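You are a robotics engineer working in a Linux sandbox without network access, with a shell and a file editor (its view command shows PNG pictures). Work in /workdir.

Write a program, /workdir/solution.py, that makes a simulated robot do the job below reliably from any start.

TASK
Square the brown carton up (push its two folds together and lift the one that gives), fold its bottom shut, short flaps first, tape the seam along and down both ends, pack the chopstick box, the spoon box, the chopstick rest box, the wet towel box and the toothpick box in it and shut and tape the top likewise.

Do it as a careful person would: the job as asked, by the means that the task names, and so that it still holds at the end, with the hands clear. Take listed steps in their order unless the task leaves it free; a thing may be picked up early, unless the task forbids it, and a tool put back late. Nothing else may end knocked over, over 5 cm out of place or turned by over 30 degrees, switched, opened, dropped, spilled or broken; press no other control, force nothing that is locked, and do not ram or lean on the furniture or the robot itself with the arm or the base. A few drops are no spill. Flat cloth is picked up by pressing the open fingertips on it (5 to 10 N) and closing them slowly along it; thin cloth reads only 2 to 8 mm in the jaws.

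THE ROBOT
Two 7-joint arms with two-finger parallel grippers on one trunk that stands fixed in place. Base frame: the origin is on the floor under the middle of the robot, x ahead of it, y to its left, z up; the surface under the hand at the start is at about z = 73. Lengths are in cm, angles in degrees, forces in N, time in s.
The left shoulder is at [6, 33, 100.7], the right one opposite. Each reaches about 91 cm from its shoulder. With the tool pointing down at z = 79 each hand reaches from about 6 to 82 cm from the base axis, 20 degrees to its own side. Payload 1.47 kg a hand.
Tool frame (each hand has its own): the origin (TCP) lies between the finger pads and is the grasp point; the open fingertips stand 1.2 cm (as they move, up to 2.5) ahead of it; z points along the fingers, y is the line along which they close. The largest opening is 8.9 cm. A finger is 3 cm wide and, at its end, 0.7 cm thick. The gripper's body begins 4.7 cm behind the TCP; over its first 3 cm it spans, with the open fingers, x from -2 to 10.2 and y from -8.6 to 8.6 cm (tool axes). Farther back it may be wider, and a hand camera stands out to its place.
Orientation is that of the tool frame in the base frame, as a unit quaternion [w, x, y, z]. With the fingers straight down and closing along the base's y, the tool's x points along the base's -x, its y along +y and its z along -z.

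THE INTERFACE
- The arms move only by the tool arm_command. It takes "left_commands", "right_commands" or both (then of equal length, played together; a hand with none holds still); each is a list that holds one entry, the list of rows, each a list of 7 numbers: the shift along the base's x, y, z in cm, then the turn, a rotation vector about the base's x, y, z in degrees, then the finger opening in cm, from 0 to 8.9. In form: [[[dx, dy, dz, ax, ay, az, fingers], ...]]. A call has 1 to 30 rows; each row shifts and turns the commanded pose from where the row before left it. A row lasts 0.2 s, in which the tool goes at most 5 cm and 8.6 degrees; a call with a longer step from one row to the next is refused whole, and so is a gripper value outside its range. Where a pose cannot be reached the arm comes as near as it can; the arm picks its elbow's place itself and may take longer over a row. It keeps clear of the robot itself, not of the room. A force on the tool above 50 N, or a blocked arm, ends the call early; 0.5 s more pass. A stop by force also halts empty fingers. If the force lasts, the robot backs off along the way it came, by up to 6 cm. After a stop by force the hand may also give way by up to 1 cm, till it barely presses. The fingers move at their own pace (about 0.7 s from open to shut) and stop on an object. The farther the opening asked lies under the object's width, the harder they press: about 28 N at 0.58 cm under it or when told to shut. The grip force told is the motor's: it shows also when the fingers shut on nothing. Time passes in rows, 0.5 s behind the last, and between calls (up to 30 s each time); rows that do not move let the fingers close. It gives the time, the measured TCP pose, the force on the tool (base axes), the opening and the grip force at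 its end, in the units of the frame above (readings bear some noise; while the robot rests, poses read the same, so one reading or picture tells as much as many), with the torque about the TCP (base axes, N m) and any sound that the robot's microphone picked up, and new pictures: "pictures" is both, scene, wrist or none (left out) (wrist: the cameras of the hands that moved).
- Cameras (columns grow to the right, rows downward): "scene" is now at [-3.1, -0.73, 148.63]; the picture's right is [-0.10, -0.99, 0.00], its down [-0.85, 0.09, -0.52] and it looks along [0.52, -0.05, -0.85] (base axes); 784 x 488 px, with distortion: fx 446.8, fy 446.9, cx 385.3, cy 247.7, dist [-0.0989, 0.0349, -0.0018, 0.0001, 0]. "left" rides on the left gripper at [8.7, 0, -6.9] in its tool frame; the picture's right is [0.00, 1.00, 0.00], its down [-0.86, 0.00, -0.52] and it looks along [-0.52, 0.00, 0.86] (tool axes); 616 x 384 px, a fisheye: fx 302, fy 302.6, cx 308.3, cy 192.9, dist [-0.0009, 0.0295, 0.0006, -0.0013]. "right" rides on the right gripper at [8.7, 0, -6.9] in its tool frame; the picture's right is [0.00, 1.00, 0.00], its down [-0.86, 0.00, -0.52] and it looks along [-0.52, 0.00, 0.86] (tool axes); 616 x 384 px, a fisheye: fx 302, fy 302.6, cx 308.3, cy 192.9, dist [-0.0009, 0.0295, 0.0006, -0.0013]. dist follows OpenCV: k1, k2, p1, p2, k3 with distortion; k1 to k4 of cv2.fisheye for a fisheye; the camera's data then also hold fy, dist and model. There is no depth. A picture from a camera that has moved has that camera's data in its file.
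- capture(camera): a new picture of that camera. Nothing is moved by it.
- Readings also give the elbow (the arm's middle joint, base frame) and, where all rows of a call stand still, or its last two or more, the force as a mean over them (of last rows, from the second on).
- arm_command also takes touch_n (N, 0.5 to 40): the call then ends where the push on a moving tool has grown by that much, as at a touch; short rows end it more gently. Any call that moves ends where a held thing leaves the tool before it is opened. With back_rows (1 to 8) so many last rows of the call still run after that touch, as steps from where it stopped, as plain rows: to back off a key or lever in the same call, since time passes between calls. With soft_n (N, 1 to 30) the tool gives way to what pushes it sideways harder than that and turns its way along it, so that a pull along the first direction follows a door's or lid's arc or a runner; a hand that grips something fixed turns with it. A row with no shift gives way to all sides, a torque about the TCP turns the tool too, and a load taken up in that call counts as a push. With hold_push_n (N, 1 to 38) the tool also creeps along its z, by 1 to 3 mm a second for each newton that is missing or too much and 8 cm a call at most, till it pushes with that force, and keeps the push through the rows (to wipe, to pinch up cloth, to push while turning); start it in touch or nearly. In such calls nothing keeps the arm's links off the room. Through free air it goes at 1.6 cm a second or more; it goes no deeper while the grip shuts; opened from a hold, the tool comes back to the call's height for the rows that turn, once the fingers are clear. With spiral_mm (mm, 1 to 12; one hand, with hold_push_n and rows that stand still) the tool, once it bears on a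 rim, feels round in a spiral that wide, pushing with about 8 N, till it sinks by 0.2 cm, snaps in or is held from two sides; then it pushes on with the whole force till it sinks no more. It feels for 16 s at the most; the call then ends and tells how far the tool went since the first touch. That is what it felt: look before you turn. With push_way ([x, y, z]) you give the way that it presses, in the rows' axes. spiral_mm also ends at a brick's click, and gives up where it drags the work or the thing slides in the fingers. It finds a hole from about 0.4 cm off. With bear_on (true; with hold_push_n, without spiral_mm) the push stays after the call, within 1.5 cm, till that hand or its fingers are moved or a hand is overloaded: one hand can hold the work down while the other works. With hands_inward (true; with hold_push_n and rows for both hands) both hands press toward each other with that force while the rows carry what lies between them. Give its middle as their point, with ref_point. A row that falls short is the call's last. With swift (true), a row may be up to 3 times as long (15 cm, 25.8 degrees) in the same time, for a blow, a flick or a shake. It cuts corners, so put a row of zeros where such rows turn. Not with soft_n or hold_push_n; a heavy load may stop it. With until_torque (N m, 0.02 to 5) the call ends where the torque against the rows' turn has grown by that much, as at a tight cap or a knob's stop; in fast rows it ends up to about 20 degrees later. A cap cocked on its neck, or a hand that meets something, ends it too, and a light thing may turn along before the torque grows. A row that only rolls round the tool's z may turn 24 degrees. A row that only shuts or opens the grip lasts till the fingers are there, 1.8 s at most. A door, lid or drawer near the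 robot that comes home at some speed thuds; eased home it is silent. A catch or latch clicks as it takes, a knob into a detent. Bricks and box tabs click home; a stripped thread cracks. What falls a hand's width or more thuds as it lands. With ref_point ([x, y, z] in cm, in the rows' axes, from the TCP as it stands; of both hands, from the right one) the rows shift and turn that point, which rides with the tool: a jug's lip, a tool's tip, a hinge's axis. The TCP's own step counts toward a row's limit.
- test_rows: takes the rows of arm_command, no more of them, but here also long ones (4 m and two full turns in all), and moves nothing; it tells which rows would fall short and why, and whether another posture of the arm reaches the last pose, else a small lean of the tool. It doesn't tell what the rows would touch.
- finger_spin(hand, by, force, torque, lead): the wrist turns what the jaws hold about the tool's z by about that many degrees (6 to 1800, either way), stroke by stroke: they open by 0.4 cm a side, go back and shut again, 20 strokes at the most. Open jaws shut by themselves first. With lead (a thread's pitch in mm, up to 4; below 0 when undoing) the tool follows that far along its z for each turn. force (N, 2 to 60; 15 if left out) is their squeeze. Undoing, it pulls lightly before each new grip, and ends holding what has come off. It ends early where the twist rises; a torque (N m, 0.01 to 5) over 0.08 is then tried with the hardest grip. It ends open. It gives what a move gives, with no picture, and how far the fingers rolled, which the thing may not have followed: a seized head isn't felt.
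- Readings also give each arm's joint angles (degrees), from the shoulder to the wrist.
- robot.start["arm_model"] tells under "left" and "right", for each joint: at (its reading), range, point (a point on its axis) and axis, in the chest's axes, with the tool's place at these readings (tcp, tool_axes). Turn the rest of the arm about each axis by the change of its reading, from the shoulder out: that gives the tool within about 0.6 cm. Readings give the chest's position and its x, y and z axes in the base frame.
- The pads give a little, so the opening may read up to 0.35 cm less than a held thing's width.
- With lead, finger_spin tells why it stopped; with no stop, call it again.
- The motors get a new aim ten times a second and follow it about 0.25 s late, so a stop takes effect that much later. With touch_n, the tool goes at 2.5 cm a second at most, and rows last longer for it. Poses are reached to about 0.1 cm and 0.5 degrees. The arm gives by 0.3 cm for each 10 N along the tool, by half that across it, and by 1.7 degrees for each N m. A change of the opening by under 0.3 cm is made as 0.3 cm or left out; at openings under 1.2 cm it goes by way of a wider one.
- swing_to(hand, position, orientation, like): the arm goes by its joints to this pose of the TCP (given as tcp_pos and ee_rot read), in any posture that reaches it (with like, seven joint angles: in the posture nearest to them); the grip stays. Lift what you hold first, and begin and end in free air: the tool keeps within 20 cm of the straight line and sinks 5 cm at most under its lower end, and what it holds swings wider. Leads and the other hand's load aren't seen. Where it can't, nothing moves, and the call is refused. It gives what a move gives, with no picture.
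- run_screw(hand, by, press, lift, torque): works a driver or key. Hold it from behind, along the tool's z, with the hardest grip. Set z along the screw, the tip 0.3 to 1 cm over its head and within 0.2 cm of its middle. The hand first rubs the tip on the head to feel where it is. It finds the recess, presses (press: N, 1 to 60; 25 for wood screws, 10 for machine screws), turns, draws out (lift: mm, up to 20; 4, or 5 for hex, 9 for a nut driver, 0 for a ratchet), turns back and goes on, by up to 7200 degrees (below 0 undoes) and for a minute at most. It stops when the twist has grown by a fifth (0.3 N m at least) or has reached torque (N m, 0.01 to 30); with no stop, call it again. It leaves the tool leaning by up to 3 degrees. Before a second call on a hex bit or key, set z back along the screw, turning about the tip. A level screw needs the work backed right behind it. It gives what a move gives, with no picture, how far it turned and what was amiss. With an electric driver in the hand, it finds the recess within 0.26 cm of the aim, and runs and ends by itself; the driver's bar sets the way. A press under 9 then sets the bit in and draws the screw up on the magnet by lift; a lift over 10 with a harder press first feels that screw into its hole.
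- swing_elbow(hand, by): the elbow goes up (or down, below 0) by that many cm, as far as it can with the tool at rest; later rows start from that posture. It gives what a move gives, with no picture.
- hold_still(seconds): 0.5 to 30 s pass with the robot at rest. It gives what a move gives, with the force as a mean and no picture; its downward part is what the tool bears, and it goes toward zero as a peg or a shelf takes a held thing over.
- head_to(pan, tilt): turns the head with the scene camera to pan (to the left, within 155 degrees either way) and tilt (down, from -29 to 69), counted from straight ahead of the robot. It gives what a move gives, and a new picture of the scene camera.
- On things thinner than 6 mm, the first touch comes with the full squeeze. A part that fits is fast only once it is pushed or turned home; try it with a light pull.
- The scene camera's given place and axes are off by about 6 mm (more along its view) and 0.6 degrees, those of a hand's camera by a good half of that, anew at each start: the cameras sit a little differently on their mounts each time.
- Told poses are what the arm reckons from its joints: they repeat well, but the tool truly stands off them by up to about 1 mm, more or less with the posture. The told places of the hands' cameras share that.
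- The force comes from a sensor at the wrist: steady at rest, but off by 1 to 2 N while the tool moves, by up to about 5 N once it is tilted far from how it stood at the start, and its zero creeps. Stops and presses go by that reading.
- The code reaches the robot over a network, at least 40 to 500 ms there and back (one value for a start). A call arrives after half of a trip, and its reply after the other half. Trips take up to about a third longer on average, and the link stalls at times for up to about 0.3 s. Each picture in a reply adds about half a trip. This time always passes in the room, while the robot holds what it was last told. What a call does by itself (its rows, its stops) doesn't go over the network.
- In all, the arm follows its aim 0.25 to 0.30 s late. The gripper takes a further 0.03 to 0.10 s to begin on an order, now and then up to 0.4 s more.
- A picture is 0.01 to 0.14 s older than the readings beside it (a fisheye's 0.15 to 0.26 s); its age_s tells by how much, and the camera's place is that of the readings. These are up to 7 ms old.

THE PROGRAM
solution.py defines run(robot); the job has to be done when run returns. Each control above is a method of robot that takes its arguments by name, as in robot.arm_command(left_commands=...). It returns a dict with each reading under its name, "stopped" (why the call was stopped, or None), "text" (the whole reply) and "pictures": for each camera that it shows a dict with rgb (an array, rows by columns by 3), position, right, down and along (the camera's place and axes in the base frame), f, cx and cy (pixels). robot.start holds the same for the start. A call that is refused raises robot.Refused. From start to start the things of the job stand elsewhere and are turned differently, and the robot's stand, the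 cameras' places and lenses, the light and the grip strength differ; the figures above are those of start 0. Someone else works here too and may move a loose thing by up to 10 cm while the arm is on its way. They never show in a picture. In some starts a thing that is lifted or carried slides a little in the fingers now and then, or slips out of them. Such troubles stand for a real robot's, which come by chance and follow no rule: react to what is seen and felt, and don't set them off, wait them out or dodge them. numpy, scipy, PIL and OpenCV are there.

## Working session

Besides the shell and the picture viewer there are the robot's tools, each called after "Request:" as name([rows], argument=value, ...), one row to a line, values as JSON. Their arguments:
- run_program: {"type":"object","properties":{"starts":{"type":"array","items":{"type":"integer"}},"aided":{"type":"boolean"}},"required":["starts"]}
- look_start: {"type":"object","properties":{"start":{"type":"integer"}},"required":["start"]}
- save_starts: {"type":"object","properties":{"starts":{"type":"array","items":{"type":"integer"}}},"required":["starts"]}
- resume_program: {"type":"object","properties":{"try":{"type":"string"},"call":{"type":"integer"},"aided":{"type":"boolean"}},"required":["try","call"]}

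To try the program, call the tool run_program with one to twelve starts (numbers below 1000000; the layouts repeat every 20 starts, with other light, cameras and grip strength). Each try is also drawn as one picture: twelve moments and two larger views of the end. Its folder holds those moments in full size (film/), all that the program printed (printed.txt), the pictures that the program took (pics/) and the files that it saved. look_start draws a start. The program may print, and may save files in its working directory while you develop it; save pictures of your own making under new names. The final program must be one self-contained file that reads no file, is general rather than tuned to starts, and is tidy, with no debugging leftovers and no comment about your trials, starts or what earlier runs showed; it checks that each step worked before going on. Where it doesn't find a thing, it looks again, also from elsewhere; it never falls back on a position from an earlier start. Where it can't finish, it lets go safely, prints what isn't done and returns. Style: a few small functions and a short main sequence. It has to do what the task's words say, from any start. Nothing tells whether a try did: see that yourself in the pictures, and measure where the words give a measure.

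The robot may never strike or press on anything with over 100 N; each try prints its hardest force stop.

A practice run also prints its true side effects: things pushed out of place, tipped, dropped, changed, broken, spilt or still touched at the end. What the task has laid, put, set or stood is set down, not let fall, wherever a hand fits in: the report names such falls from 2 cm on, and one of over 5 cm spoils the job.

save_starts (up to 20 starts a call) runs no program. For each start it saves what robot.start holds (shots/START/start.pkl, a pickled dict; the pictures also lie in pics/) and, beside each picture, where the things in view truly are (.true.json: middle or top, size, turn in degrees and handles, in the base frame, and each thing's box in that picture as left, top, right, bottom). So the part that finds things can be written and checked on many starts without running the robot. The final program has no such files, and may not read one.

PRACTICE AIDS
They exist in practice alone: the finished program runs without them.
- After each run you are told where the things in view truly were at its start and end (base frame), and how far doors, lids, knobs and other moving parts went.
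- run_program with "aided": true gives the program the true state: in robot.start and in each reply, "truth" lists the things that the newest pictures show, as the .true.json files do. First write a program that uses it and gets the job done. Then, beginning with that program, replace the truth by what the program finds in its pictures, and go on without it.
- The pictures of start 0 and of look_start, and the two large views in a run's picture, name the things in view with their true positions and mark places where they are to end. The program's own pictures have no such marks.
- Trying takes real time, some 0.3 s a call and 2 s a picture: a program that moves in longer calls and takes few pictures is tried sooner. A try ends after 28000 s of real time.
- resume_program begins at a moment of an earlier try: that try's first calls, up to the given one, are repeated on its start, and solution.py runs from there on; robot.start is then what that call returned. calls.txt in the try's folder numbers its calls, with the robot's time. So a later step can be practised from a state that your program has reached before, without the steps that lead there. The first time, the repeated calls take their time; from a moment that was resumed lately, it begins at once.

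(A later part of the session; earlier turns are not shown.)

Request:
run_program(starts=[145,147,148,150,151,152,153,154,155,156,159,161])

```text
start 145: the program ran to its end; ended at 1276 s after 543 calls; force stops 0; side effects: none; picture: runs/059_start145/film.png
truly, at the start (base frame, cm): brown carton middle [44.4, 13.0, 74.0], turned -89.0 degrees; chopstick box middle [49.6, -40.1, 75.3], turned 171.0 degrees; brown carton inside top [39.9, 12.9, 82.6], turned -89.0 degrees; spoon box middle [32.6, 35.7, 75.6], turned -87.0 degrees; chopstick rest box middle [41.5, 42.2, 75.3], turned -94.0 degrees; wet towel box middle [48.6, 36.1, 75.6], turned -88.0 degrees; toothpick box middle [57.7, 40.8, 75.4], turned 3.0 degrees; brown carton back wall middle [44.8, -4.0, 75.0], turned to 178.0 degrees (shut 90.0, open 0.0); brown carton back top flap middle [54.1, -3.8, 75.0], turned to 0.0 degrees (shut 90.0, open 0.0); brown carton back bottom flap middle [35.4, -4.2, 75.0], turned to 0.0 degrees (shut 90.0, open 0.0); teal prep board middle [45.1, 3.5, 73.4], turned -89.0 degrees; brown carton front top flap middle [53.8, 13.2, 74.0], turned to 0.0 degrees (shut 90.0, open 0.0); red tape gun middle [45.6, -26.0, 76.7], turned 1.0 degrees; brown carton left wall middle [44.3, 16.5, 74.7], turned to 2.0 degrees (shut 90.0, open 0.0); brown carton front bottom flap middle [35.0, 12.8, 74.0], turned to 0.0 degrees (shut 90.0, open 0.0); brown carton left top flap middle [53.3, 16.7, 74.7], turned to 0.0 degrees (shut 90.0, open 0.0)
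truly, at the end (base frame, cm): brown carton middle [60.8, -0.2, 79.0], turned -90.0 degrees; brown carton right top flap middle [52.1, -8.0, 83.7], turned to 90.0 degrees (shut 90.0, open 0.0); brown carton left top flap middle [52.1, 7.7, 83.7], turned to 90.0 degrees (shut 90.0, open 0.0); brown carton back top flap middle [47.7, -0.2, 84.1], turned to 90.3 degrees (shut 90.0, open 0.0)
truly, parts that move: brown carton back wall turns from 90 (shut) to 0 (open) degrees: 178 at the start, 45 to 178 on the way, 90.1 at the end; brown carton back top flap turns from 90 (shut) to 0 (open) degrees: 0 at the start, -1.5 to 90.3 on the way, 90.3 at the end; brown carton back bottom flap turns from 90 (shut) to 0 (open) degrees: 0 at the start, 0 to 90.3 on the way, 90 at the end; brown carton front top flap turns from 90 (shut) to 0 (open) degrees: 0 at the start, -2.6 to 90.3 on the way, 90.2 at the end; brown carton left wall turns from 90 (shut) to 0 (open) degrees: 2 at the start, 2 to 135 on the way, 89.9 at the end; brown carton front bottom flap turns from 90 (shut) to 0 (open) degrees: 0 at the start, -1.5 to 90.3 on the way, 90 at the end; brown carton left top flap turns from 90 (shut) to 0 (open) degrees: 0 at the start, 0 to 96.6 on the way, 90 at the end; brown carton right wall turns from 90 (shut) to 0 (open) degrees: 2 at the start, 2 to 93.8 on the way, 89.9 at the end
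pack: something was in the way of the wet towel box
The carton is packed and taped.

start 147: the program ran to its end; ended at 1222 s after 555 calls; force stops 0; side effects: none; picture: runs/059_start147/film.png
truly, at the start (base frame, cm): brown carton middle [44.7, 4.0, 74.0], turned -89.0 degrees; chopstick box middle [41.0, -51.3, 75.3], turned -162.0 degrees; brown carton inside top [40.3, 4.0, 82.6], turned -89.0 degrees; spoon box middle [30.0, 33.5, 75.6], turned 100.0 degrees; chopstick rest box middle [41.2, 26.5, 75.3], turned -92.0 degrees; wet towel box middle [52.2, 27.4, 75.6], turned -111.0 degrees; toothpick box middle [63.3, 28.4, 75.3], turned 174.0 degrees; brown carton back wall middle [44.9, -13.0, 75.0], turned to 178.0 degrees (shut 90.0, open 0.0); teal prep board middle [45.3, -5.5, 73.4], turned -89.0 degrees; brown carton back top flap middle [54.3, -12.9, 75.0], turned to 0.0 degrees (shut 90.0, open 0.0); brown carton back bottom flap middle [35.5, -13.1, 75.0], turned to 0.0 degrees (shut 90.0, open 0.0); brown carton left wall middle [44.7, 7.5, 74.7], turned to 2.0 degrees (shut 90.0, open 0.0); brown carton front top flap middle [54.1, 4.1, 74.0], turned to 0.0 degrees (shut 90.0, open 0.0); brown carton front bottom flap middle [35.4, 3.9, 74.0], turned to 0.0 degrees (shut 90.0, open 0.0); brown carton left top flap middle [53.7, 7.6, 74.7], turned to 0.0 degrees (shut 90.0, open 0.0); brown carton left bottom flap middle [35.7, 7.4, 74.7], turned to 0.0 degrees (shut 90.0, open 0.0)
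truly, at the end (base frame, cm): brown carton middle [61.9, -2.0, 79.0], turned -93.0 degrees; brown carton right top flap middle [52.8, -9.5, 83.7], turned to 90.0 degrees (shut 90.0, open 0.0); brown carton back top flap middle [48.9, -1.4, 84.1], turned to 90.3 degrees (shut 90.0, open 0.0); brown carton left top flap middle [53.6, 6.3, 83.7], turned to 90.0 degrees (shut 90.0, open 0.0); brown carton right wall middle [52.6, -13.8, 79.0], turned to 89.8 degrees (shut 90.0, open 0.0)
truly, parts that move: brown carton back wall turns from 90 (shut) to 0 (open) degrees: 178 at the start, 45 to 178 on the way, 90.2 at the end; brown carton back top flap turns from 90 (shut) to 0 (open) degrees: 0 at the start, -1.2 to 90.3 on the way, 90.3 at the end; brown carton back bottom flap turns from 90 (shut) to 0 (open) degrees: 0 at the start, 0 to 90.3 on the way, 90 at the end; brown carton left wall turns from 90 (shut) to 0 (open) degrees: 2 at the start, 2 to 135 on the way, 89.8 at the end; brown carton front top flap turns from 90 (shut) to 0 (open) degrees: 0 at the start, -2.6 to 90.3 on the way, 90.2 at the end; brown carton front bottom flap turns from 90 (shut) to 0 (open) degrees: 0 at the start, -1.5 to 90.3 on the way, 90 at the end; brown carton left top flap turns from 90 (shut) to 0 (open) degrees: 0 at the start, 0 to 98 on the way, 90 at the end; brown carton left bottom flap turns from 90 (shut) to 0 (open) degrees: 0 at the start, 0 to 96.8 on the way, 89.7 at the end
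pack: stopped in row 1 (left hand): the held thing left the tool; the commanded pose is now the measured one
The carton is packed and taped.

start 148: the program ran to its end; ended at 1034 s after 488 calls; force stops 0; side effects: none; picture: runs/059_start148/film.png
truly, at the start (base frame, cm): brown carton middle [37.9, 12.5, 74.0], turned -90.0 degrees; chopstick box middle [38.5, -39.0, 75.3], turned 0.0 degrees; brown carton inside top [33.4, 12.5, 82.6], turned -90.0 degrees; spoon box middle [26.5, 35.5, 75.6], turned -88.0 degrees; chopstick rest box middle [34.5, 35.0, 75.3], turned -93.0 degrees; wet towel box middle [42.5, 35.5, 75.6], turned -89.0 degrees; toothpick box middle [53.7, 29.0, 75.4], turned 80.0 degrees; brown carton back wall middle [37.9, -4.5, 75.0], turned to 178.0 degrees (shut 90.0, open 0.0); brown carton back top flap middle [47.3, -4.5, 75.0], turned to 0.0 degrees (shut 90.0, open 0.0); brown carton back bottom flap middle [28.5, -4.5, 75.0], turned to 0.0 degrees (shut 90.0, open 0.0); teal prep board middle [38.4, 3.0, 73.4], turned -90.0 degrees; brown carton front top flap middle [47.3, 12.5, 74.0], turned to 0.0 degrees (shut 90.0, open 0.0); brown carton left wall middle [37.9, 16.0, 74.7], turned to 2.0 degrees (shut 90.0, open 0.0); brown carton front bottom flap middle [28.5, 12.5, 74.0], turned to 0.0 degrees (shut 90.0, open 0.0); brown carton left top flap middle [46.9, 16.0, 74.7], turned to 0.0 degrees (shut 90.0, open 0.0); red tape gun middle [38.3, -26.5, 76.7], turned 0.0 degrees
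truly, at the end (base frame, cm): brown carton middle [54.1, -0.2, 79.0], turned -91.0 degrees; brown carton right top flap middle [45.3, -8.0, 83.7], turned to 90.0 degrees (shut 90.0, open 0.0); brown carton left top flap middle [45.6, 7.8, 83.7], turned to 90.0 degrees (shut 90.0, open 0.0); brown carton back top flap middle [41.1, -0.1, 84.1], turned to 90.3 degrees (shut 90.0, open 0.0); brown carton right wall middle [45.3, -12.3, 79.0], turned to 89.9 degrees (shut 90.0, open 0.0); brown carton left wall middle [45.6, 12.1, 79.0], turned to 89.9 degrees (shut 90.0, open 0.0); red tape gun middle [39.2, -26.6, 76.7], turned 1.0 degrees; brown carton front top flap middle [49.8, -0.2, 84.1], turned to 90.2 degrees (shut 90.0, open 0.0)
truly, parts that move: brown carton back wall turns from 90 (shut) to 0 (open) degrees: 178 at the start, 45 to 178 on the way, 90.1 at the end; brown carton back top flap turns from 90 (shut) to 0 (open) degrees: 0 at the start, -1.9 to 90.3 on the way, 90.3 at the end; brown carton back bottom flap turns from 90 (shut) to 0 (open) degrees: 0 at the start, 0 to 90.3 on the way, 90 at the end; brown carton front top flap turns from 90 (shut) to 0 (open) degrees: 0 at the start, -3 to 90.3 on the way, 90.2 at the end; brown carton left wall turns from 90 (shut) to 0 (open) degrees: 2 at the start, 2 to 135 on the way, 89.9 at the end; brown carton front bottom flap turns from 90 (shut) to 0 (open) degrees: 0 at the start, -1.6 to 90.3 on the way, 90 at the end; brown carton left top flap turns from 90 (shut) to 0 (open) degrees: 0 at the start, 0 to 96.6 on the way, 90 at the end; brown carton right bottom flap turns from 90 (shut) to 0 (open) degrees: -0 at the start, -0 to 97.2 on the way, 89.7 at the end
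The carton is packed and taped.

start 150: the program ran to its end; ended at 1112 s after 515 calls; force stops 0; side effects: none; picture: runs/059_start150/film.png
truly, at the start (base frame, cm): brown carton middle [44.3, 5.6, 74.0], turned -91.0 degrees; chopstick box middle [40.9, -50.4, 75.2], turned -6.0 degrees; brown carton inside top [39.9, 5.6, 82.6], turned -91.0 degrees; spoon box middle [30.3, 33.4, 75.6], turned 89.0 degrees; chopstick rest box middle [39.3, 31.6, 75.3], turned -91.0 degrees; wet towel box middle [48.9, 32.6, 75.6], turned -92.0 degrees; toothpick box middle [59.2, 33.8, 75.4], turned -118.0 degrees; brown carton back top flap middle [53.4, -11.6, 75.0], turned to 0.0 degrees (shut 90.0, open 0.0); brown carton back wall middle [44.1, -11.4, 75.0], turned to 178.0 degrees (shut 90.0, open 0.0); teal prep board middle [44.7, -4.0, 73.4], turned -91.0 degrees; brown carton back bottom flap middle [34.7, -11.3, 75.0], turned to 0.0 degrees (shut 90.0, open 0.0); brown carton front top flap middle [53.7, 5.4, 74.0], turned to 0.0 degrees (shut 90.0, open 0.0); brown carton left top flap middle [53.4, 8.9, 74.7], turned to 0.0 degrees (shut 90.0, open 0.0); brown carton left wall middle [44.4, 9.1, 74.7], turned to 2.0 degrees (shut 90.0, open 0.0); brown carton front bottom flap middle [34.9, 5.7, 74.0], turned to 0.0 degrees (shut 90.0, open 0.0); brown carton left bottom flap middle [35.4, 9.2, 74.7], turned to 0.0 degrees (shut 90.0, open 0.0)
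truly, at the end (base frame, cm): brown carton middle [61.1, -0.2, 79.0], turned -90.0 degrees; brown carton right top flap middle [52.4, -8.0, 83.7], turned to 90.0 degrees (shut 90.0, open 0.0); brown carton left top flap middle [52.5, 7.7, 83.7], turned to 90.0 degrees (shut 90.0, open 0.0); brown carton back top flap middle [48.1, -0.1, 84.1], turned to 90.3 degrees (shut 90.0, open 0.0)
truly, parts that move: brown carton back top flap turns from 90 (shut) to 0 (open) degrees: 0 at the start, -1.5 to 90.3 on the way, 90.3 at the end; brown carton back wall turns from 90 (shut) to 0 (open) degrees: 178 at the start, 45 to 178 on the way, 90.2 at the end; brown carton back bottom flap turns from 90 (shut) to 0 (open) degrees: 0 at the start, 0 to 90.3 on the way, 90 at the end; brown carton front top flap turns from 90 (shut) to 0 (open) degrees: 0 at the start, -2.9 to 90.3 on the way, 90.2 at the end; brown carton left top flap turns from 90 (shut) to 0 (open) degrees: 0 at the start, 0 to 97 on the way, 90 at the end; brown carton left wall turns from 90 (shut) to 0 (open) degrees: 2 at the start, 2 to 135 on the way, 89.8 at the end; brown carton front bottom flap turns from 90 (shut) to 0 (open) degrees: 0 at the start, -1.5 to 90.3 on the way, 90 at the end; brown carton left bottom flap turns from 90 (shut) to 0 (open) degrees: 0 at the start, 0 to 96.8 on the way, 89.7 at the end
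The carton is packed and taped.

start 151: the program ran to its end; ended at 1240 s after 539 calls; force stops 0; side effects: none; picture: runs/059_start151/film.png
truly, at the start (base frame, cm): brown carton middle [40.1, 17.2, 74.0], turned -90.0 degrees; chopstick box middle [40.9, -34.3, 75.3], turned 0.0 degrees; brown carton inside top [35.7, 17.1, 82.6], turned -90.0 degrees; spoon box middle [28.7, 40.1, 75.6], turned -88.0 degrees; chopstick rest box middle [36.7, 39.6, 75.3], turned -93.0 degrees; wet towel box middle [44.7, 40.2, 75.6], turned -89.0 degrees; toothpick box middle [54.7, 41.2, 75.4], turned 71.0 degrees; brown carton left bottom flap middle [31.1, 20.6, 74.7], turned to 0.0 degrees (shut 90.0, open 0.0); brown carton left wall middle [40.1, 20.7, 74.7], turned to 2.0 degrees (shut 90.0, open 0.0); brown carton back wall middle [40.2, 0.2, 75.0], turned to 178.0 degrees (shut 90.0, open 0.0); brown carton back bottom flap middle [30.8, 0.1, 75.0], turned to 0.0 degrees (shut 90.0, open 0.0); teal prep board middle [40.7, 7.7, 73.4], turned -90.0 degrees; brown carton back top flap middle [49.6, 0.2, 75.0], turned to 0.0 degrees (shut 90.0, open 0.0); brown carton front bottom flap middle [30.7, 17.1, 74.0], turned to 0.0 degrees (shut 90.0, open 0.0); brown carton left top flap middle [49.1, 20.7, 74.7], turned to 0.0 degrees (shut 90.0, open 0.0); brown carton front top flap middle [49.5, 17.2, 74.0], turned to 0.0 degrees (shut 90.0, open 0.0)
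truly, at the end (base frame, cm): brown carton middle [57.5, 1.9, 79.0], turned -89.0 degrees; brown carton left top flap middle [48.6, 9.5, 83.7], turned to 90.0 degrees (shut 90.0, open 0.0); brown carton right top flap middle [49.0, -6.2, 83.7], turned to 90.0 degrees (shut 90.0, open 0.0); brown carton back top flap middle [44.5, 1.6, 84.1], turned to 90.3 degrees (shut 90.0, open 0.0); brown carton left wall middle [48.5, 13.9, 79.0], turned to 89.8 degrees (shut 90.0, open 0.0); red tape gun middle [41.5, -21.9, 76.7], turned 1.0 degrees; brown carton right wall middle [49.1, -10.5, 79.0], turned to 89.8 degrees (shut 90.0, open 0.0); brown carton front top flap middle [53.2, 1.8, 84.1], turned to 90.2 degrees (shut 90.0, open 0.0)
truly, parts that move: brown carton left bottom flap turns from 90 (shut) to 0 (open) degrees: 0 at the start, 0 to 96.9 on the way, 89.7 at the end; brown carton left wall turns from 90 (shut) to 0 (open) degrees: 2 at the start, 2 to 135 on the way, 89.8 at the end; brown carton back wall turns from 90 (shut) to 0 (open) degrees: 178 at the start, 45 to 178 on the way, 90.2 at the end; brown carton back bottom flap turns from 90 (shut) to 0 (open) degrees: 0 at the start, 0 to 90.3 on the way, 90 at the end; brown carton back top flap turns from 90 (shut) to 0 (open) degrees: 0 at the start, -1.5 to 90.3 on the way, 90.3 at the end; brown carton front bottom flap turns from 90 (shut) to 0 (open) degrees: 0 at the start, -0.7 to 90.3 on the way, 90 at the end; brown carton left top flap turns from 90 (shut) to 0 (open) degrees: 0 at the start, 0 to 96.2 on the way, 90 at the end; brown carton front top flap turns from 90 (shut) to 0 (open) degrees: 0 at the start, -2.5 to 90.3 on the way, 90.2 at the end
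flip: the right hand fell short of its aim
pack: stopped in row 4 (right hand): the held thing left the tool; the commanded pose is now the measured one
The carton is packed and taped.

start 152: the program ran to its end; ended at 1130 s after 518 calls; force stops 0; side effects: none; picture: runs/059_start152/film.png
truly, at the start (base frame, cm): brown carton middle [44.9, 8.9, 74.0], turned -89.0 degrees; chopstick box middle [48.5, -42.9, 75.3], turned 1.0 degrees; brown carton inside top [40.4, 8.9, 82.6], turned -89.0 degrees; spoon box middle [33.3, 31.8, 75.6], turned -87.0 degrees; chopstick rest box middle [40.9, 34.6, 75.3], turned -83.0 degrees; wet towel box middle [49.3, 32.0, 75.6], turned -88.0 degrees; toothpick box middle [61.7, 34.5, 75.4], turned 172.0 degrees; brown carton back wall middle [45.1, -8.0, 75.0], turned to 178.0 degrees (shut 90.0, open 0.0); teal prep board middle [45.5, -0.5, 73.4], turned -89.0 degrees; brown carton back top flap middle [54.5, -7.9, 75.0], turned to 0.0 degrees (shut 90.0, open 0.0); brown carton back bottom flap middle [35.7, -8.1, 75.0], turned to 0.0 degrees (shut 90.0, open 0.0); brown carton left wall middle [44.9, 12.5, 74.7], turned to 2.0 degrees (shut 90.0, open 0.0); brown carton front top flap middle [54.3, 9.1, 74.0], turned to 0.0 degrees (shut 90.0, open 0.0); brown carton left top flap middle [53.8, 12.6, 74.7], turned to 0.0 degrees (shut 90.0, open 0.0); brown carton front bottom flap middle [35.5, 8.8, 74.0], turned to 0.0 degrees (shut 90.0, open 0.0); brown carton left bottom flap middle [35.9, 12.4, 74.7], turned to 0.0 degrees (shut 90.0, open 0.0)
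truly, at the end (base frame, cm): brown carton middle [62.5, 0.0, 79.0], turned -91.0 degrees; brown carton right top flap middle [53.7, -7.8, 83.7], turned to 90.0 degrees (shut 90.0, open 0.0); brown carton left top flap middle [53.9, 8.0, 83.7], turned to 90.0 degrees (shut 90.0, open 0.0); brown carton back top flap middle [49.4, 0.2, 84.1], turned to 90.3 degrees (shut 90.0, open 0.0)
truly, parts that move: brown carton back wall turns from 90 (shut) to 0 (open) degrees: 178 at the start, 45 to 178 on the way, 90.1 at the end; brown carton back top flap turns from 90 (shut) to 0 (open) degrees: 0 at the start, -1.4 to 90.3 on the way, 90.3 at the end; brown carton back bottom flap turns from 90 (shut) to 0 (open) degrees: 0 at the start, -1.5 to 90.3 on the way, 90 at the end; brown carton left wall turns from 90 (shut) to 0 (open) degrees: 2 at the start, 2 to 135 on the way, 89.9 at the end; brown carton front top flap turns from 90 (shut) to 0 (open) degrees: 0 at the start, -2.3 to 90.3 on the way, 90.2 at the end; brown carton left top flap turns from 90 (shut) to 0 (open) degrees: 0 at the start, 0 to 98.4 on the way, 90 at the end; brown carton front bottom flap turns from 90 (shut) to 0 (open) degrees: 0 at the start, -1.5 to 90.3 on the way, 90 at the end; brown carton left bottom flap turns from 90 (shut) to 0 (open) degrees: 0 at the start, 0 to 97.3 on the way, 89.7 at the end
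The carton is packed and taped.

start 153: the program ran to its end; ended at 1045 s after 524 calls; force stops 0; side effects: none; picture: runs/059_start153/film.png
truly, at the start (base frame, cm): brown carton middle [44.8, -2.4, 74.0], turned -91.0 degrees; chopstick box middle [38.2, -56.0, 75.3], turned -15.0 degrees; brown carton inside top [40.3, -2.3, 82.6], turned -91.0 degrees; spoon box middle [33.7, 20.8, 75.6], turned -89.0 degrees; chopstick rest box middle [42.5, 16.8, 75.3], turned 97.0 degrees; wet towel box middle [49.7, 20.6, 75.6], turned -90.0 degrees; toothpick box middle [58.8, 13.8, 75.4], turned 36.0 degrees; brown carton back wall middle [44.6, -19.3, 75.0], turned to 178.0 degrees (shut 90.0, open 0.0); brown carton back bottom flap middle [35.2, -19.2, 75.0], turned to 0.0 degrees (shut 90.0, open 0.0); brown carton back top flap middle [53.9, -19.5, 75.0], turned to 0.0 degrees (shut 90.0, open 0.0); teal prep board middle [45.2, -11.9, 73.4], turned -91.0 degrees; brown carton left wall middle [44.8, 1.2, 74.7], turned to 2.0 degrees (shut 90.0, open 0.0); red tape gun middle [44.6, -41.3, 76.7], turned -1.0 degrees; brown carton left bottom flap middle [35.8, 1.3, 74.7], turned to 0.0 degrees (shut 90.0, open 0.0); brown carton left top flap middle [53.8, 1.0, 74.7], turned to 0.0 degrees (shut 90.0, open 0.0); brown carton front bottom flap middle [35.4, -2.2, 74.0], turned to 0.0 degrees (shut 90.0, open 0.0)
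truly, at the end (base frame, cm): brown carton middle [62.2, -7.2, 79.0], turned -97.0 degrees; brown carton right top flap middle [52.6, -14.0, 83.7], turned to 90.0 degrees (shut 90.0, open 0.0); brown carton back top flap middle [49.3, -5.6, 84.1], turned to 90.3 degrees (shut 90.0, open 0.0); brown carton right wall middle [52.1, -18.3, 79.0], turned to 89.8 degrees (shut 90.0, open 0.0); brown carton front top flap middle [58.0, -6.7, 84.1], turned to 90.2 degrees (shut 90.0, open 0.0)
truly, parts that move: brown carton back wall turns from 90 (shut) to 0 (open) degrees: 178 at the start, 45 to 178 on the way, 90.2 at the end; brown carton back bottom flap turns from 90 (shut) to 0 (open) degrees: 0 at the start, -3.1 to 90.3 on the way, 90 at the end; brown carton back top flap turns from 90 (shut) to 0 (open) degrees: 0 at the start, -1.5 to 90.3 on the way, 90.3 at the end; brown carton left wall turns from 90 (shut) to 0 (open) degrees: 2 at the start, 2 to 135 on the way, 89.8 at the end; brown carton left bottom flap turns from 90 (shut) to 0 (open) degrees: 0 at the start, 0 to 95.6 on the way, 89.7 at the end; brown carton left top flap turns from 90 (shut) to 0 (open) degrees: 0 at the start, 0 to 96.9 on the way, 90 at the end; brown carton front bottom flap turns from 90 (shut) to 0 (open) degrees: 0 at the start, -4 to 90.3 on the way, 90 at the end; brown carton right wall turns from 90 (shut) to 0 (open) degrees: 2 at the start, 2 to 93.7 on the way, 89.8 at the end
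The carton is packed and taped.

start 154: the program ran to its end; ended at 1105 s after 525 calls; force stops 0; side effects: none; picture: runs/059_start154/film.png
truly, at the start (base frame, cm): brown carton middle [48.9, 21.1, 74.0], turned -89.0 degrees; chopstick box middle [59.2, -34.7, 75.2], turned 176.0 degrees; brown carton inside top [44.4, 21.0, 82.6], turned -89.0 degrees; spoon box middle [37.1, 43.8, 75.6], turned -87.0 degrees; chopstick rest box middle [45.1, 43.5, 75.3], turned -92.0 degrees; wet towel box middle [53.0, 44.2, 75.6], turned -88.0 degrees; toothpick box middle [61.9, 37.0, 75.4], turned -17.0 degrees; brown carton back wall middle [49.3, 4.1, 75.0], turned to 178.0 degrees (shut 90.0, open 0.0); brown carton back bottom flap middle [39.9, 3.9, 75.0], turned to 0.0 degrees (shut 90.0, open 0.0); brown carton back top flap middle [58.6, 4.3, 75.0], turned to 0.0 degrees (shut 90.0, open 0.0); teal prep board middle [49.6, 11.6, 73.4], turned -89.0 degrees; red tape gun middle [50.1, -17.9, 76.7], turned 1.0 degrees; brown carton front bottom flap middle [39.5, 20.9, 74.0], turned to 0.0 degrees (shut 90.0, open 0.0); brown carton left wall middle [48.8, 24.6, 74.7], turned to 2.0 degrees (shut 90.0, open 0.0); brown carton left bottom flap middle [39.8, 24.4, 74.7], turned to 0.0 degrees (shut 90.0, open 0.0); brown carton front top flap middle [58.3, 21.3, 74.0], turned to 0.0 degrees (shut 90.0, open 0.0)
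truly, at the end (base frame, cm): brown carton middle [62.3, 5.8, 79.0], turned -84.0 degrees; brown carton left top flap middle [52.9, 12.7, 83.7], turned to 90.0 degrees (shut 90.0, open 0.0); brown carton back top flap middle [49.3, 4.4, 84.1], turned to 90.3 degrees (shut 90.0, open 0.0); brown carton left wall middle [52.5, 17.0, 79.0], turned to 89.8 degrees (shut 90.0, open 0.0)
truly, parts that move: brown carton back wall turns from 90 (shut) to 0 (open) degrees: 178 at the start, 45 to 178 on the way, 90.2 at the end; brown carton back bottom flap turns from 90 (shut) to 0 (open) degrees: 0 at the start, 0 to 90.3 on the way, 90 at the end; brown carton back top flap turns from 90 (shut) to 0 (open) degrees: 0 at the start, -1.5 to 90.3 on the way, 90.3 at the end; brown carton front bottom flap turns from 90 (shut) to 0 (open) degrees: 0 at the start, -0.3 to 90.3 on the way, 90 at the end; brown carton left wall turns from 90 (shut) to 0 (open) degrees: 2 at the start, 2 to 135 on the way, 89.8 at the end; brown carton left bottom flap turns from 90 (shut) to 0 (open) degrees: 0 at the start, 0 to 98.1 on the way, 89.7 at the end; brown carton front top flap turns from 90 (shut) to 0 (open) degrees: 0 at the start, -1.8 to 90.3 on the way, 90.2 at the end; brown carton right wall turns from 90 (shut) to 0 (open) degrees: 2 at the start, 2 to 93.6 on the way, 89.8 at the end
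The carton is packed and taped.

start 155: the program ran to its end; ended at 1404 s after 602 calls; force stops 0; side effects: none; picture: runs/059_start155/film.png
truly, at the start (base frame, cm): brown carton middle [49.1, 14.1, 74.0], turned -90.0 degrees; chopstick box middle [49.2, -37.4, 75.3], turned 0.0 degrees; brown carton inside top [44.6, 14.1, 82.6], turned -90.0 degrees; spoon box middle [35.2, 39.2, 75.6], turned 92.0 degrees; chopstick rest box middle [46.0, 36.6, 75.3], turned -93.0 degrees; wet towel box middle [56.1, 44.5, 75.6], turned -47.0 degrees; toothpick box middle [62.2, 30.8, 75.4], turned -127.0 degrees; brown carton back wall middle [49.0, -2.9, 75.0], turned to 178.0 degrees (shut 90.0, open 0.0); brown carton back top flap middle [58.4, -3.0, 75.0], turned to 0.0 degrees (shut 90.0, open 0.0); brown carton back bottom flap middle [39.6, -2.9, 75.0], turned to 0.0 degrees (shut 90.0, open 0.0); teal prep board middle [49.5, 4.6, 73.4], turned -90.0 degrees; red tape gun middle [49.2, -24.9, 76.7], turned 0.0 degrees; brown carton front top flap middle [58.5, 14.0, 74.0], turned to 0.0 degrees (shut 90.0, open 0.0); brown carton left wall middle [49.1, 17.6, 74.7], turned to 2.0 degrees (shut 90.0, open 0.0); brown carton left top flap middle [58.1, 17.5, 74.7], turned to 0.0 degrees (shut 90.0, open 0.0); brown carton front bottom flap middle [39.7, 14.1, 74.0], turned to 0.0 degrees (shut 90.0, open 0.0)
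truly, at the end (base frame, cm): brown carton middle [62.4, -0.5, 79.0], turned -91.0 degrees; brown carton right top flap middle [53.6, -8.3, 83.7], turned to 90.0 degrees (shut 90.0, open 0.0); brown carton left top flap middle [53.8, 7.4, 83.7], turned to 90.0 degrees (shut 90.0, open 0.0); brown carton back top flap middle [49.4, -0.4, 84.1], turned to 90.3 degrees (shut 90.0, open 0.0)
truly, parts that move: brown carton back wall turns from 90 (shut) to 0 (open) degrees: 178 at the start, 45 to 178 on the way, 90.2 at the end; brown carton back top flap turns from 90 (shut) to 0 (open) degrees: 0 at the start, -1.4 to 90.3 on the way, 90.3 at the end; brown carton back bottom flap turns from 90 (shut) to 0 (open) degrees: 0 at the start, -3.1 to 90.3 on the way, 90 at the end; brown carton front top flap turns from 90 (shut) to 0 (open) degrees: 0 at the start, -2.1 to 90.3 on the way, 90.2 at the end; brown carton left wall turns from 90 (shut) to 0 (open) degrees: 2 at the start, 2 to 135 on the way, 89.8 at the end; brown carton left top flap turns from 90 (shut) to 0 (open) degrees: 0 at the start, 0 to 96.5 on the way, 90 at the end; brown carton front bottom flap turns from 90 (shut) to 0 (open) degrees: 0 at the start, -4.3 to 90.3 on the way, 90 at the end; brown carton right bottom flap turns from 90 (shut) to 0 (open) degrees: -0 at the start, -0 to 96.9 on the way, 89.7 at the end
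pack: stopped in row 7 (left hand): the held thing left the tool; the commanded pose is now the measured one
pack: stopped in row 20 (left hand): the held thing left the tool; the commanded pose is now the measured one
seal: stopped in row 18 (right hand): the held thing left the tool; the commanded pose is now the measured one
The carton is packed and taped.

start 156: the program ran to its end; ended at 1058 s after 497 calls; force stops 0; side effects: none; picture: runs/059_start156/film.png
truly, at the start (base frame, cm): chopstick box middle [38.6, -46.8, 75.3], turned -146.0 degrees; brown carton inside top [34.7, 9.1, 82.6], turned -91.0 degrees; spoon box middle [24.6, 30.8, 75.6], turned -95.0 degrees; chopstick rest box middle [37.1, 34.7, 75.3], turned -121.0 degrees; wet towel box middle [54.6, 39.4, 75.6], turned 77.0 degrees; toothpick box middle [52.8, 23.6, 75.4], turned -4.0 degrees; brown carton back top flap middle [48.4, -8.0, 75.0], turned to 0.0 degrees (shut 90.0, open 0.0); brown carton back wall middle [39.0, -7.9, 75.0], turned to 178.0 degrees (shut 90.0, open 0.0); brown carton front top flap middle [48.5, 9.0, 74.0], turned to 0.0 degrees (shut 90.0, open 0.0); teal prep board middle [39.5, -0.4, 73.4], turned -91.0 degrees; brown carton left top flap middle [48.2, 12.5, 74.7], turned to 0.0 degrees (shut 90.0, open 0.0); carton leaflet middle [75.4, 5.0, 86.3], turned -103.0 degrees; brown carton left wall middle [39.2, 12.6, 74.7], turned to 2.0 degrees (shut 90.0, open 0.0); brown carton left bottom flap middle [30.2, 12.7, 74.7], turned to 0.0 degrees (shut 90.0, open 0.0); brown carton back bottom flap middle [29.6, -7.8, 75.0], turned to 0.0 degrees (shut 90.0, open 0.0); brown carton front bottom flap middle [29.8, 9.2, 74.0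], turned to 0.0 degrees (shut 90.0, open 0.0)
truly, at the end (base frame, cm): brown carton middle [56.6, -0.1, 79.0], turned -91.0 degrees; brown carton right top flap middle [47.8, -7.8, 83.7], turned to 90.0 degrees (shut 90.0, open 0.0); brown carton left top flap middle [48.0, 7.9, 83.7], turned to 90.0 degrees (shut 90.0, open 0.0); brown carton back top flap middle [43.5, 0.1, 84.1], turned to 90.3 degrees (shut 90.0, open 0.0); brown carton right wall middle [47.7, -12.1, 79.0], turned to 89.9 degrees (shut 90.0, open 0.0); brown carton left wall middle [48.1, 12.2, 79.0], turned to 89.9 degrees (shut 90.0, open 0.0); red tape gun middle [39.7, -29.5, 76.7], turned 0.0 degrees
truly, parts that move: brown carton back top flap turns from 90 (shut) to 0 (open) degrees: 0 at the start, -1.5 to 90.3 on the way, 90.3 at the end; brown carton back wall turns from 90 (shut) to 0 (open) degrees: 178 at the start, 45 to 178 on the way, 90.1 at the end; brown carton front top flap turns from 90 (shut) to 0 (open) degrees: 0 at the start, -1.8 to 90.3 on the way, 90.2 at the end; brown carton left top flap turns from 90 (shut) to 0 (open) degrees: 0 at the start, 0 to 96.8 on the way, 90 at the end; brown carton left wall turns from 90 (shut) to 0 (open) degrees: 2 at the start, 2 to 135 on the way, 89.9 at the end; brown carton left bottom flap turns from 90 (shut) to 0 (open) degrees: 0 at the start, 0 to 97.5 on the way, 89.7 at the end; brown carton back bottom flap turns from 90 (shut) to 0 (open) degrees: 0 at the start, 0 to 90.3 on the way, 90 at the end; brown carton front bottom flap turns from 90 (shut) to 0 (open) degrees: 0 at the start, -1.5 to 90.3 on the way, 90 at the end
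The carton is packed and taped.

start 159: the program ran to its end; ended at 704 s after 322 calls; force stops 0; side effects: none; picture: runs/059_start159/film.png
truly, at the start (base frame, cm): brown carton middle [40.1, -3.6, 74.0], turned -90.0 degrees; chopstick box middle [50.4, -51.6, 75.3], turned -10.0 degrees; brown carton inside top [35.6, -3.6, 82.6], turned -90.0 degrees; spoon box middle [28.7, 21.8, 75.6], turned -88.0 degrees; chopstick rest box middle [36.7, 21.3, 75.3], turned -93.0 degrees; wet towel box middle [44.7, 21.8, 75.6], turned -89.0 degrees; toothpick box middle [57.4, 15.8, 75.4], turned -79.0 degrees; brown carton back wall middle [40.0, -20.6, 75.0], turned to 178.0 degrees (shut 90.0, open 0.0); brown carton back top flap middle [49.4, -20.6, 75.0], turned to 0.0 degrees (shut 90.0, open 0.0); teal prep board middle [40.4, -10.7, 73.4], turned -90.0 degrees; brown carton back bottom flap middle [30.6, -20.5, 75.0], turned to 0.0 degrees (shut 90.0, open 0.0); brown carton front top flap middle [49.4, -3.7, 74.0], turned to 0.0 degrees (shut 90.0, open 0.0); brown carton left wall middle [40.1, -0.1, 74.7], turned to 2.0 degrees (shut 90.0, open 0.0); brown carton left top flap middle [49.1, -0.1, 74.7], turned to 0.0 degrees (shut 90.0, open 0.0); brown carton front bottom flap middle [30.7, -3.6, 74.0], turned to 0.0 degrees (shut 90.0, open 0.0); brown carton left bottom flap middle [31.1, 0.0, 74.7], turned to 0.0 degrees (shut 90.0, open 0.0)
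truly, at the end (base frame, cm): brown carton middle [39.3, -5.5, 87.4], turned -97.0 degrees; chopstick box middle [50.4, -51.7, 75.3], turned -10.0 degrees; brown carton inside top [47.9, -6.6, 91.9], turned -97.0 degrees; spoon box middle [28.7, 21.8, 75.6], turned -88.0 degrees; chopstick rest box middle [36.7, 21.3, 75.3], turned -93.0 degrees; wet towel box middle [44.7, 21.8, 75.6], turned -89.0 degrees; toothpick box middle [57.4, 15.8, 75.4], turned -79.0 degrees; brown carton right bottom flap middle [46.9, -14.4, 92.1], turned to 90.0 degrees (shut 90.0, open 0.0); brown carton front bottom flap middle [43.5, -6.0, 92.5], turned to 90.3 degrees (shut 90.0, open 0.0); brown carton right wall middle [46.3, -18.7, 87.4], turned to 90.0 degrees (shut 90.0, open 0.0); brown carton left bottom flap middle [48.9, 1.2, 92.1], turned to 90.0 degrees (shut 90.0, open 0.0); brown carton back bottom flap middle [52.2, -7.1, 92.5], turned to 90.1 degrees (shut 90.0, open 0.0); brown carton left wall middle [49.4, 5.5, 87.4], turned to 90.0 degrees (shut 90.0, open 0.0); brown carton right top flap middle [46.3, -18.7, 78.5], turned to -0.0 degrees (shut 90.0, open 0.0)
truly, parts that move: brown carton back wall turns from 90 (shut) to 0 (open) degrees: 178 at the start, 45 to 178 on the way, 90 at the end; brown carton back top flap turns from 90 (shut) to 0 (open) degrees: 0 at the start, -0.2 to 4.5 on the way, 0.8 at the end; brown carton back bottom flap turns from 90 (shut) to 0 (open) degrees: 0 at the start, 0 to 90.3 on the way, 90.1 at the end; brown carton front top flap turns from 90 (shut) to 0 (open) degrees: 0 at the start, -0.7 to 3.6 on the way, 0.9 at the end; brown carton left wall turns from 90 (shut) to 0 (open) degrees: 2 at the start, 2 to 135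 on the way, 90 at the end; brown carton left top flap turns from 90 (shut) to 0 (open) degrees: 0 at the start, 0 to 0 on the way, 0 at the end; brown carton front bottom flap turns from 90 (shut) to 0 (open) degrees: 0 at the start, -0.8 to 90.3 on the way, 90.3 at the end; brown carton left bottom flap turns from 90 (shut) to 0 (open) degrees: 0 at the start, 0 to 96.5 on the way, 90 at the end
seal: stopped in row 5 (right hand): the held thing left the tool; the commanded pose is now the measured one
seal: the handle is not in the jaws
seal: the handle is not in the jaws
seal: the handle is not in the jaws
seal: the handle is not in the jaws
seal: the handle is not in the jaws
seal: the handle is not in the jaws
seal: the handle is not in the jaws
Stopped, as seal failed 8 times. Not done: taping the bottom, laying it on its side, standing it upright, packing the chopstick box, packing the spoon box, packing the chopstick rest box, packing the wet towel box, packing the toothpick box, folding the top, taping the top and putting the gun back

start 161: the program ran to its end; ended at 1128 s after 558 calls; force stops 0; side effects: none; picture: runs/059_start161/film.png
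truly, at the start (base frame, cm): brown carton middle [65.5, 10.5, 74.0], turned -90.0 degrees; chopstick box middle [70.1, -44.4, 75.3], turned 146.0 degrees; brown carton inside top [61.0, 10.6, 82.6], turned -90.0 degrees; spoon box middle [54.4, 33.6, 75.6], turned -88.0 degrees; chopstick rest box middle [62.4, 33.0, 75.3], turned -93.0 degrees; wet towel box middle [70.4, 33.5, 75.6], turned -89.0 degrees; toothpick box middle [78.6, 37.1, 75.4], turned -168.0 degrees; brown carton back bottom flap middle [56.0, -6.4, 75.0], turned to 0.0 degrees (shut 90.0, open 0.0); brown carton front bottom flap middle [56.1, 10.6, 74.0], turned to 0.0 degrees (shut 90.0, open 0.0); brown carton back wall middle [65.3, -6.5, 75.0], turned to 178.0 degrees (shut 90.0, open 0.0); brown carton left bottom flap middle [56.5, 14.1, 74.7], turned to 0.0 degrees (shut 90.0, open 0.0); teal prep board middle [65.9, 1.0, 73.4], turned -90.0 degrees; brown carton left wall middle [65.5, 14.0, 74.7], turned to 2.0 degrees (shut 90.0, open 0.0); brown carton back top flap middle [74.7, -6.6, 75.0], turned to 0.0 degrees (shut 90.0, open 0.0); red tape gun middle [65.5, -28.5, 76.7], turned 0.0 degrees; brown carton front top flap middle [74.9, 10.4, 74.0], turned to 0.0 degrees (shut 90.0, open 0.0)
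truly, at the end (base frame, cm): brown carton middle [66.9, -0.2, 79.0], turned -91.0 degrees
truly, parts that move: brown carton back bottom flap turns from 90 (shut) to 0 (open) degrees: 0 at the start, 0 to 90.3 on the way, 90 at the end; brown carton front bottom flap turns from 90 (shut) to 0 (open) degrees: 0 at the start, -0.6 to 90.3 on the way, 90 at the end; brown carton back wall turns from 90 (shut) to 0 (open) degrees: 178 at the start, 45 to 178 on the way, 90.2 at the end; brown carton left bottom flap turns from 90 (shut) to 0 (open) degrees: 0 at the start, 0 to 96.9 on the way, 89.7 at the end; brown carton left wall turns from 90 (shut) to 0 (open) degrees: 2 at the start, 2 to 135 on the way, 89.8 at the end; brown carton back top flap turns from 90 (shut) to 0 (open) degrees: 0 at the start, 0 to 90.3 on the way, 90.3 at the end; brown carton front top flap turns from 90 (shut) to 0 (open) degrees: 0 at the start, -2 to 90.3 on the way, 90.2 at the end; brown carton right wall turns from 90 (shut) to 0 (open) degrees: 2 at the start, 2 to 93.7 on the way, 89.8 at the end
The carton is packed and taped.
```

```bash
cd /workdir; ls runs/059_start159/pics/*.png | sed 's/.*\///;s/.png//' | sort -n | awk -F_ '$1>140' | tr '\n' ' '; echo; sed -n '140,215p' runs/059_start159/calls.txt | awk '{printf "%s:%s:%s ", $1,$2,substr($4,1,4)}'
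```

```text
142_scene 146_right 151_right 154_scene 160_right 167_right 211_scene 215_right 217_scene 221_right 223_scene 233_scene 237_right 239_scene 243_right 245_scene 255_scene 259_right 261_scene 265_right 267_scene 277_scene 281_right 283_scene 287_right 289_scene 299_scene 303_right 305_scene 309_right 311_scene 320_scene 324_right 326_scene 330_right 332_scene 338_scene 342_right 344_scene 348_right 350_scene 
140:281.1:capt 141:282.2:arm_ 142:283.6:arm_ 143:285.1:arm_ 144:286.3:arm_ 145:289.3:arm_ 146:293.3:arm_ 147:294.3:arm_ 148:295.4:arm_ 149:296.4:arm_ 150:297.2:arm_ 151:299.5:arm_ 152:302.1:arm_ 153:303.8:arm_ 154:307.6:arm_ 155:312.6:arm_ 156:313.6:arm_ 157:314.4:arm_ 158:320.3:arm_ 159:324.1:arm_ 160:325.4:arm_ 161:326.6:arm_ 162:327.6:arm_ 163:328.4:arm_ 164:329.2:arm_ 165:332.4:arm_ 166:333.4:arm_ 167:334.5:arm_ 168:335.5:arm_ 169:336.3:arm_ 170:338.7:arm_ 171:339.9:arm_ 172:343.7:arm_ 173:345.7:arm_ 174:346.7:arm_ 175:347.8:arm_ 176:351.4:arm_ 177:360.4:arm_ 178:362.7:arm_ 179:362.8:capt 180:368.9:swin 181:370.9:arm_ 182:372.0:hold 183:372.1:capt 184:374.4:arm_ 185:374.5:capt 186:379.4:swin 187:382.4:arm_ 188:383.5:hold 189:383.6:capt 190:386.9:arm_ 191:387.0:capt 192:394.0:swin 193:397.9:arm_ 194:404.6:arm_ 195:406.2:arm_ 196:407.3:arm_ 197:408.9:arm_ 198:411.0:arm_ 199:414.5:arm_ 200:414.7:capt 201:417.4:swin 202:419.3:arm_ 203:420.4:hold 204:420.6:capt 205:423.4:arm_ 206:423.5:capt 207:429.8:swin 208:432.6:arm_ 209:433.7:hold 210:433.8:capt 211:436.8:arm_ 212:436.9:capt 213:445.1:swin 214:449.2:arm_ 215:455.8:arm_ 
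```

View /workdir/runs/059_start159/film.png

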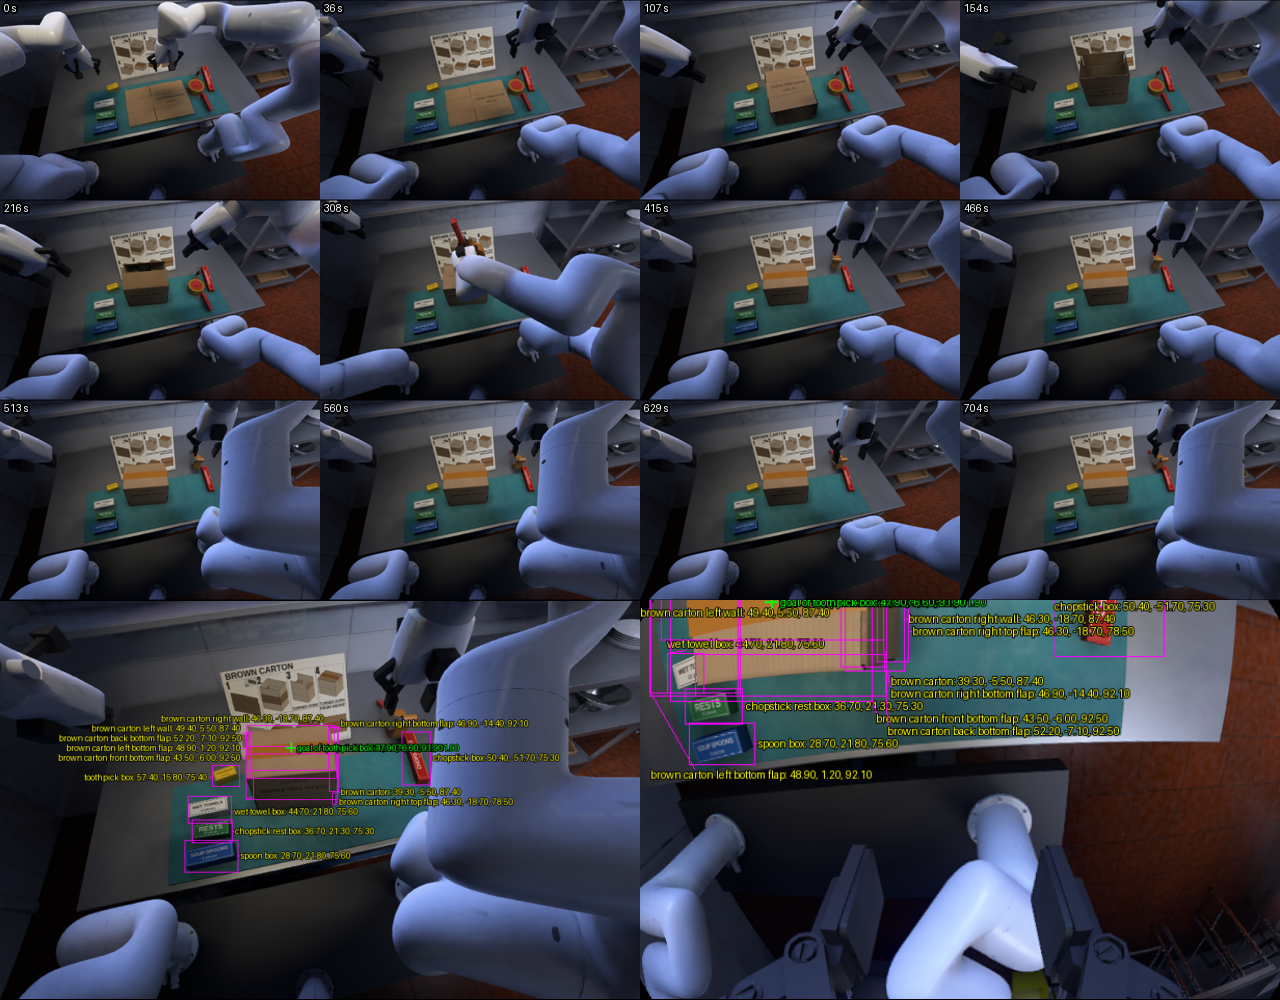

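```bash
cd /workdir; cmp solution.py dev/final_059.py && echo same; wc solution.py; python3 dev/ends.py 059; ls v | head
```

```text
same
 1198  8116 60573 solution.py
a.png
b.png
ends.png
film.png
g.png
sc0.png
sc12.png
sc18.png
sc6.png
```

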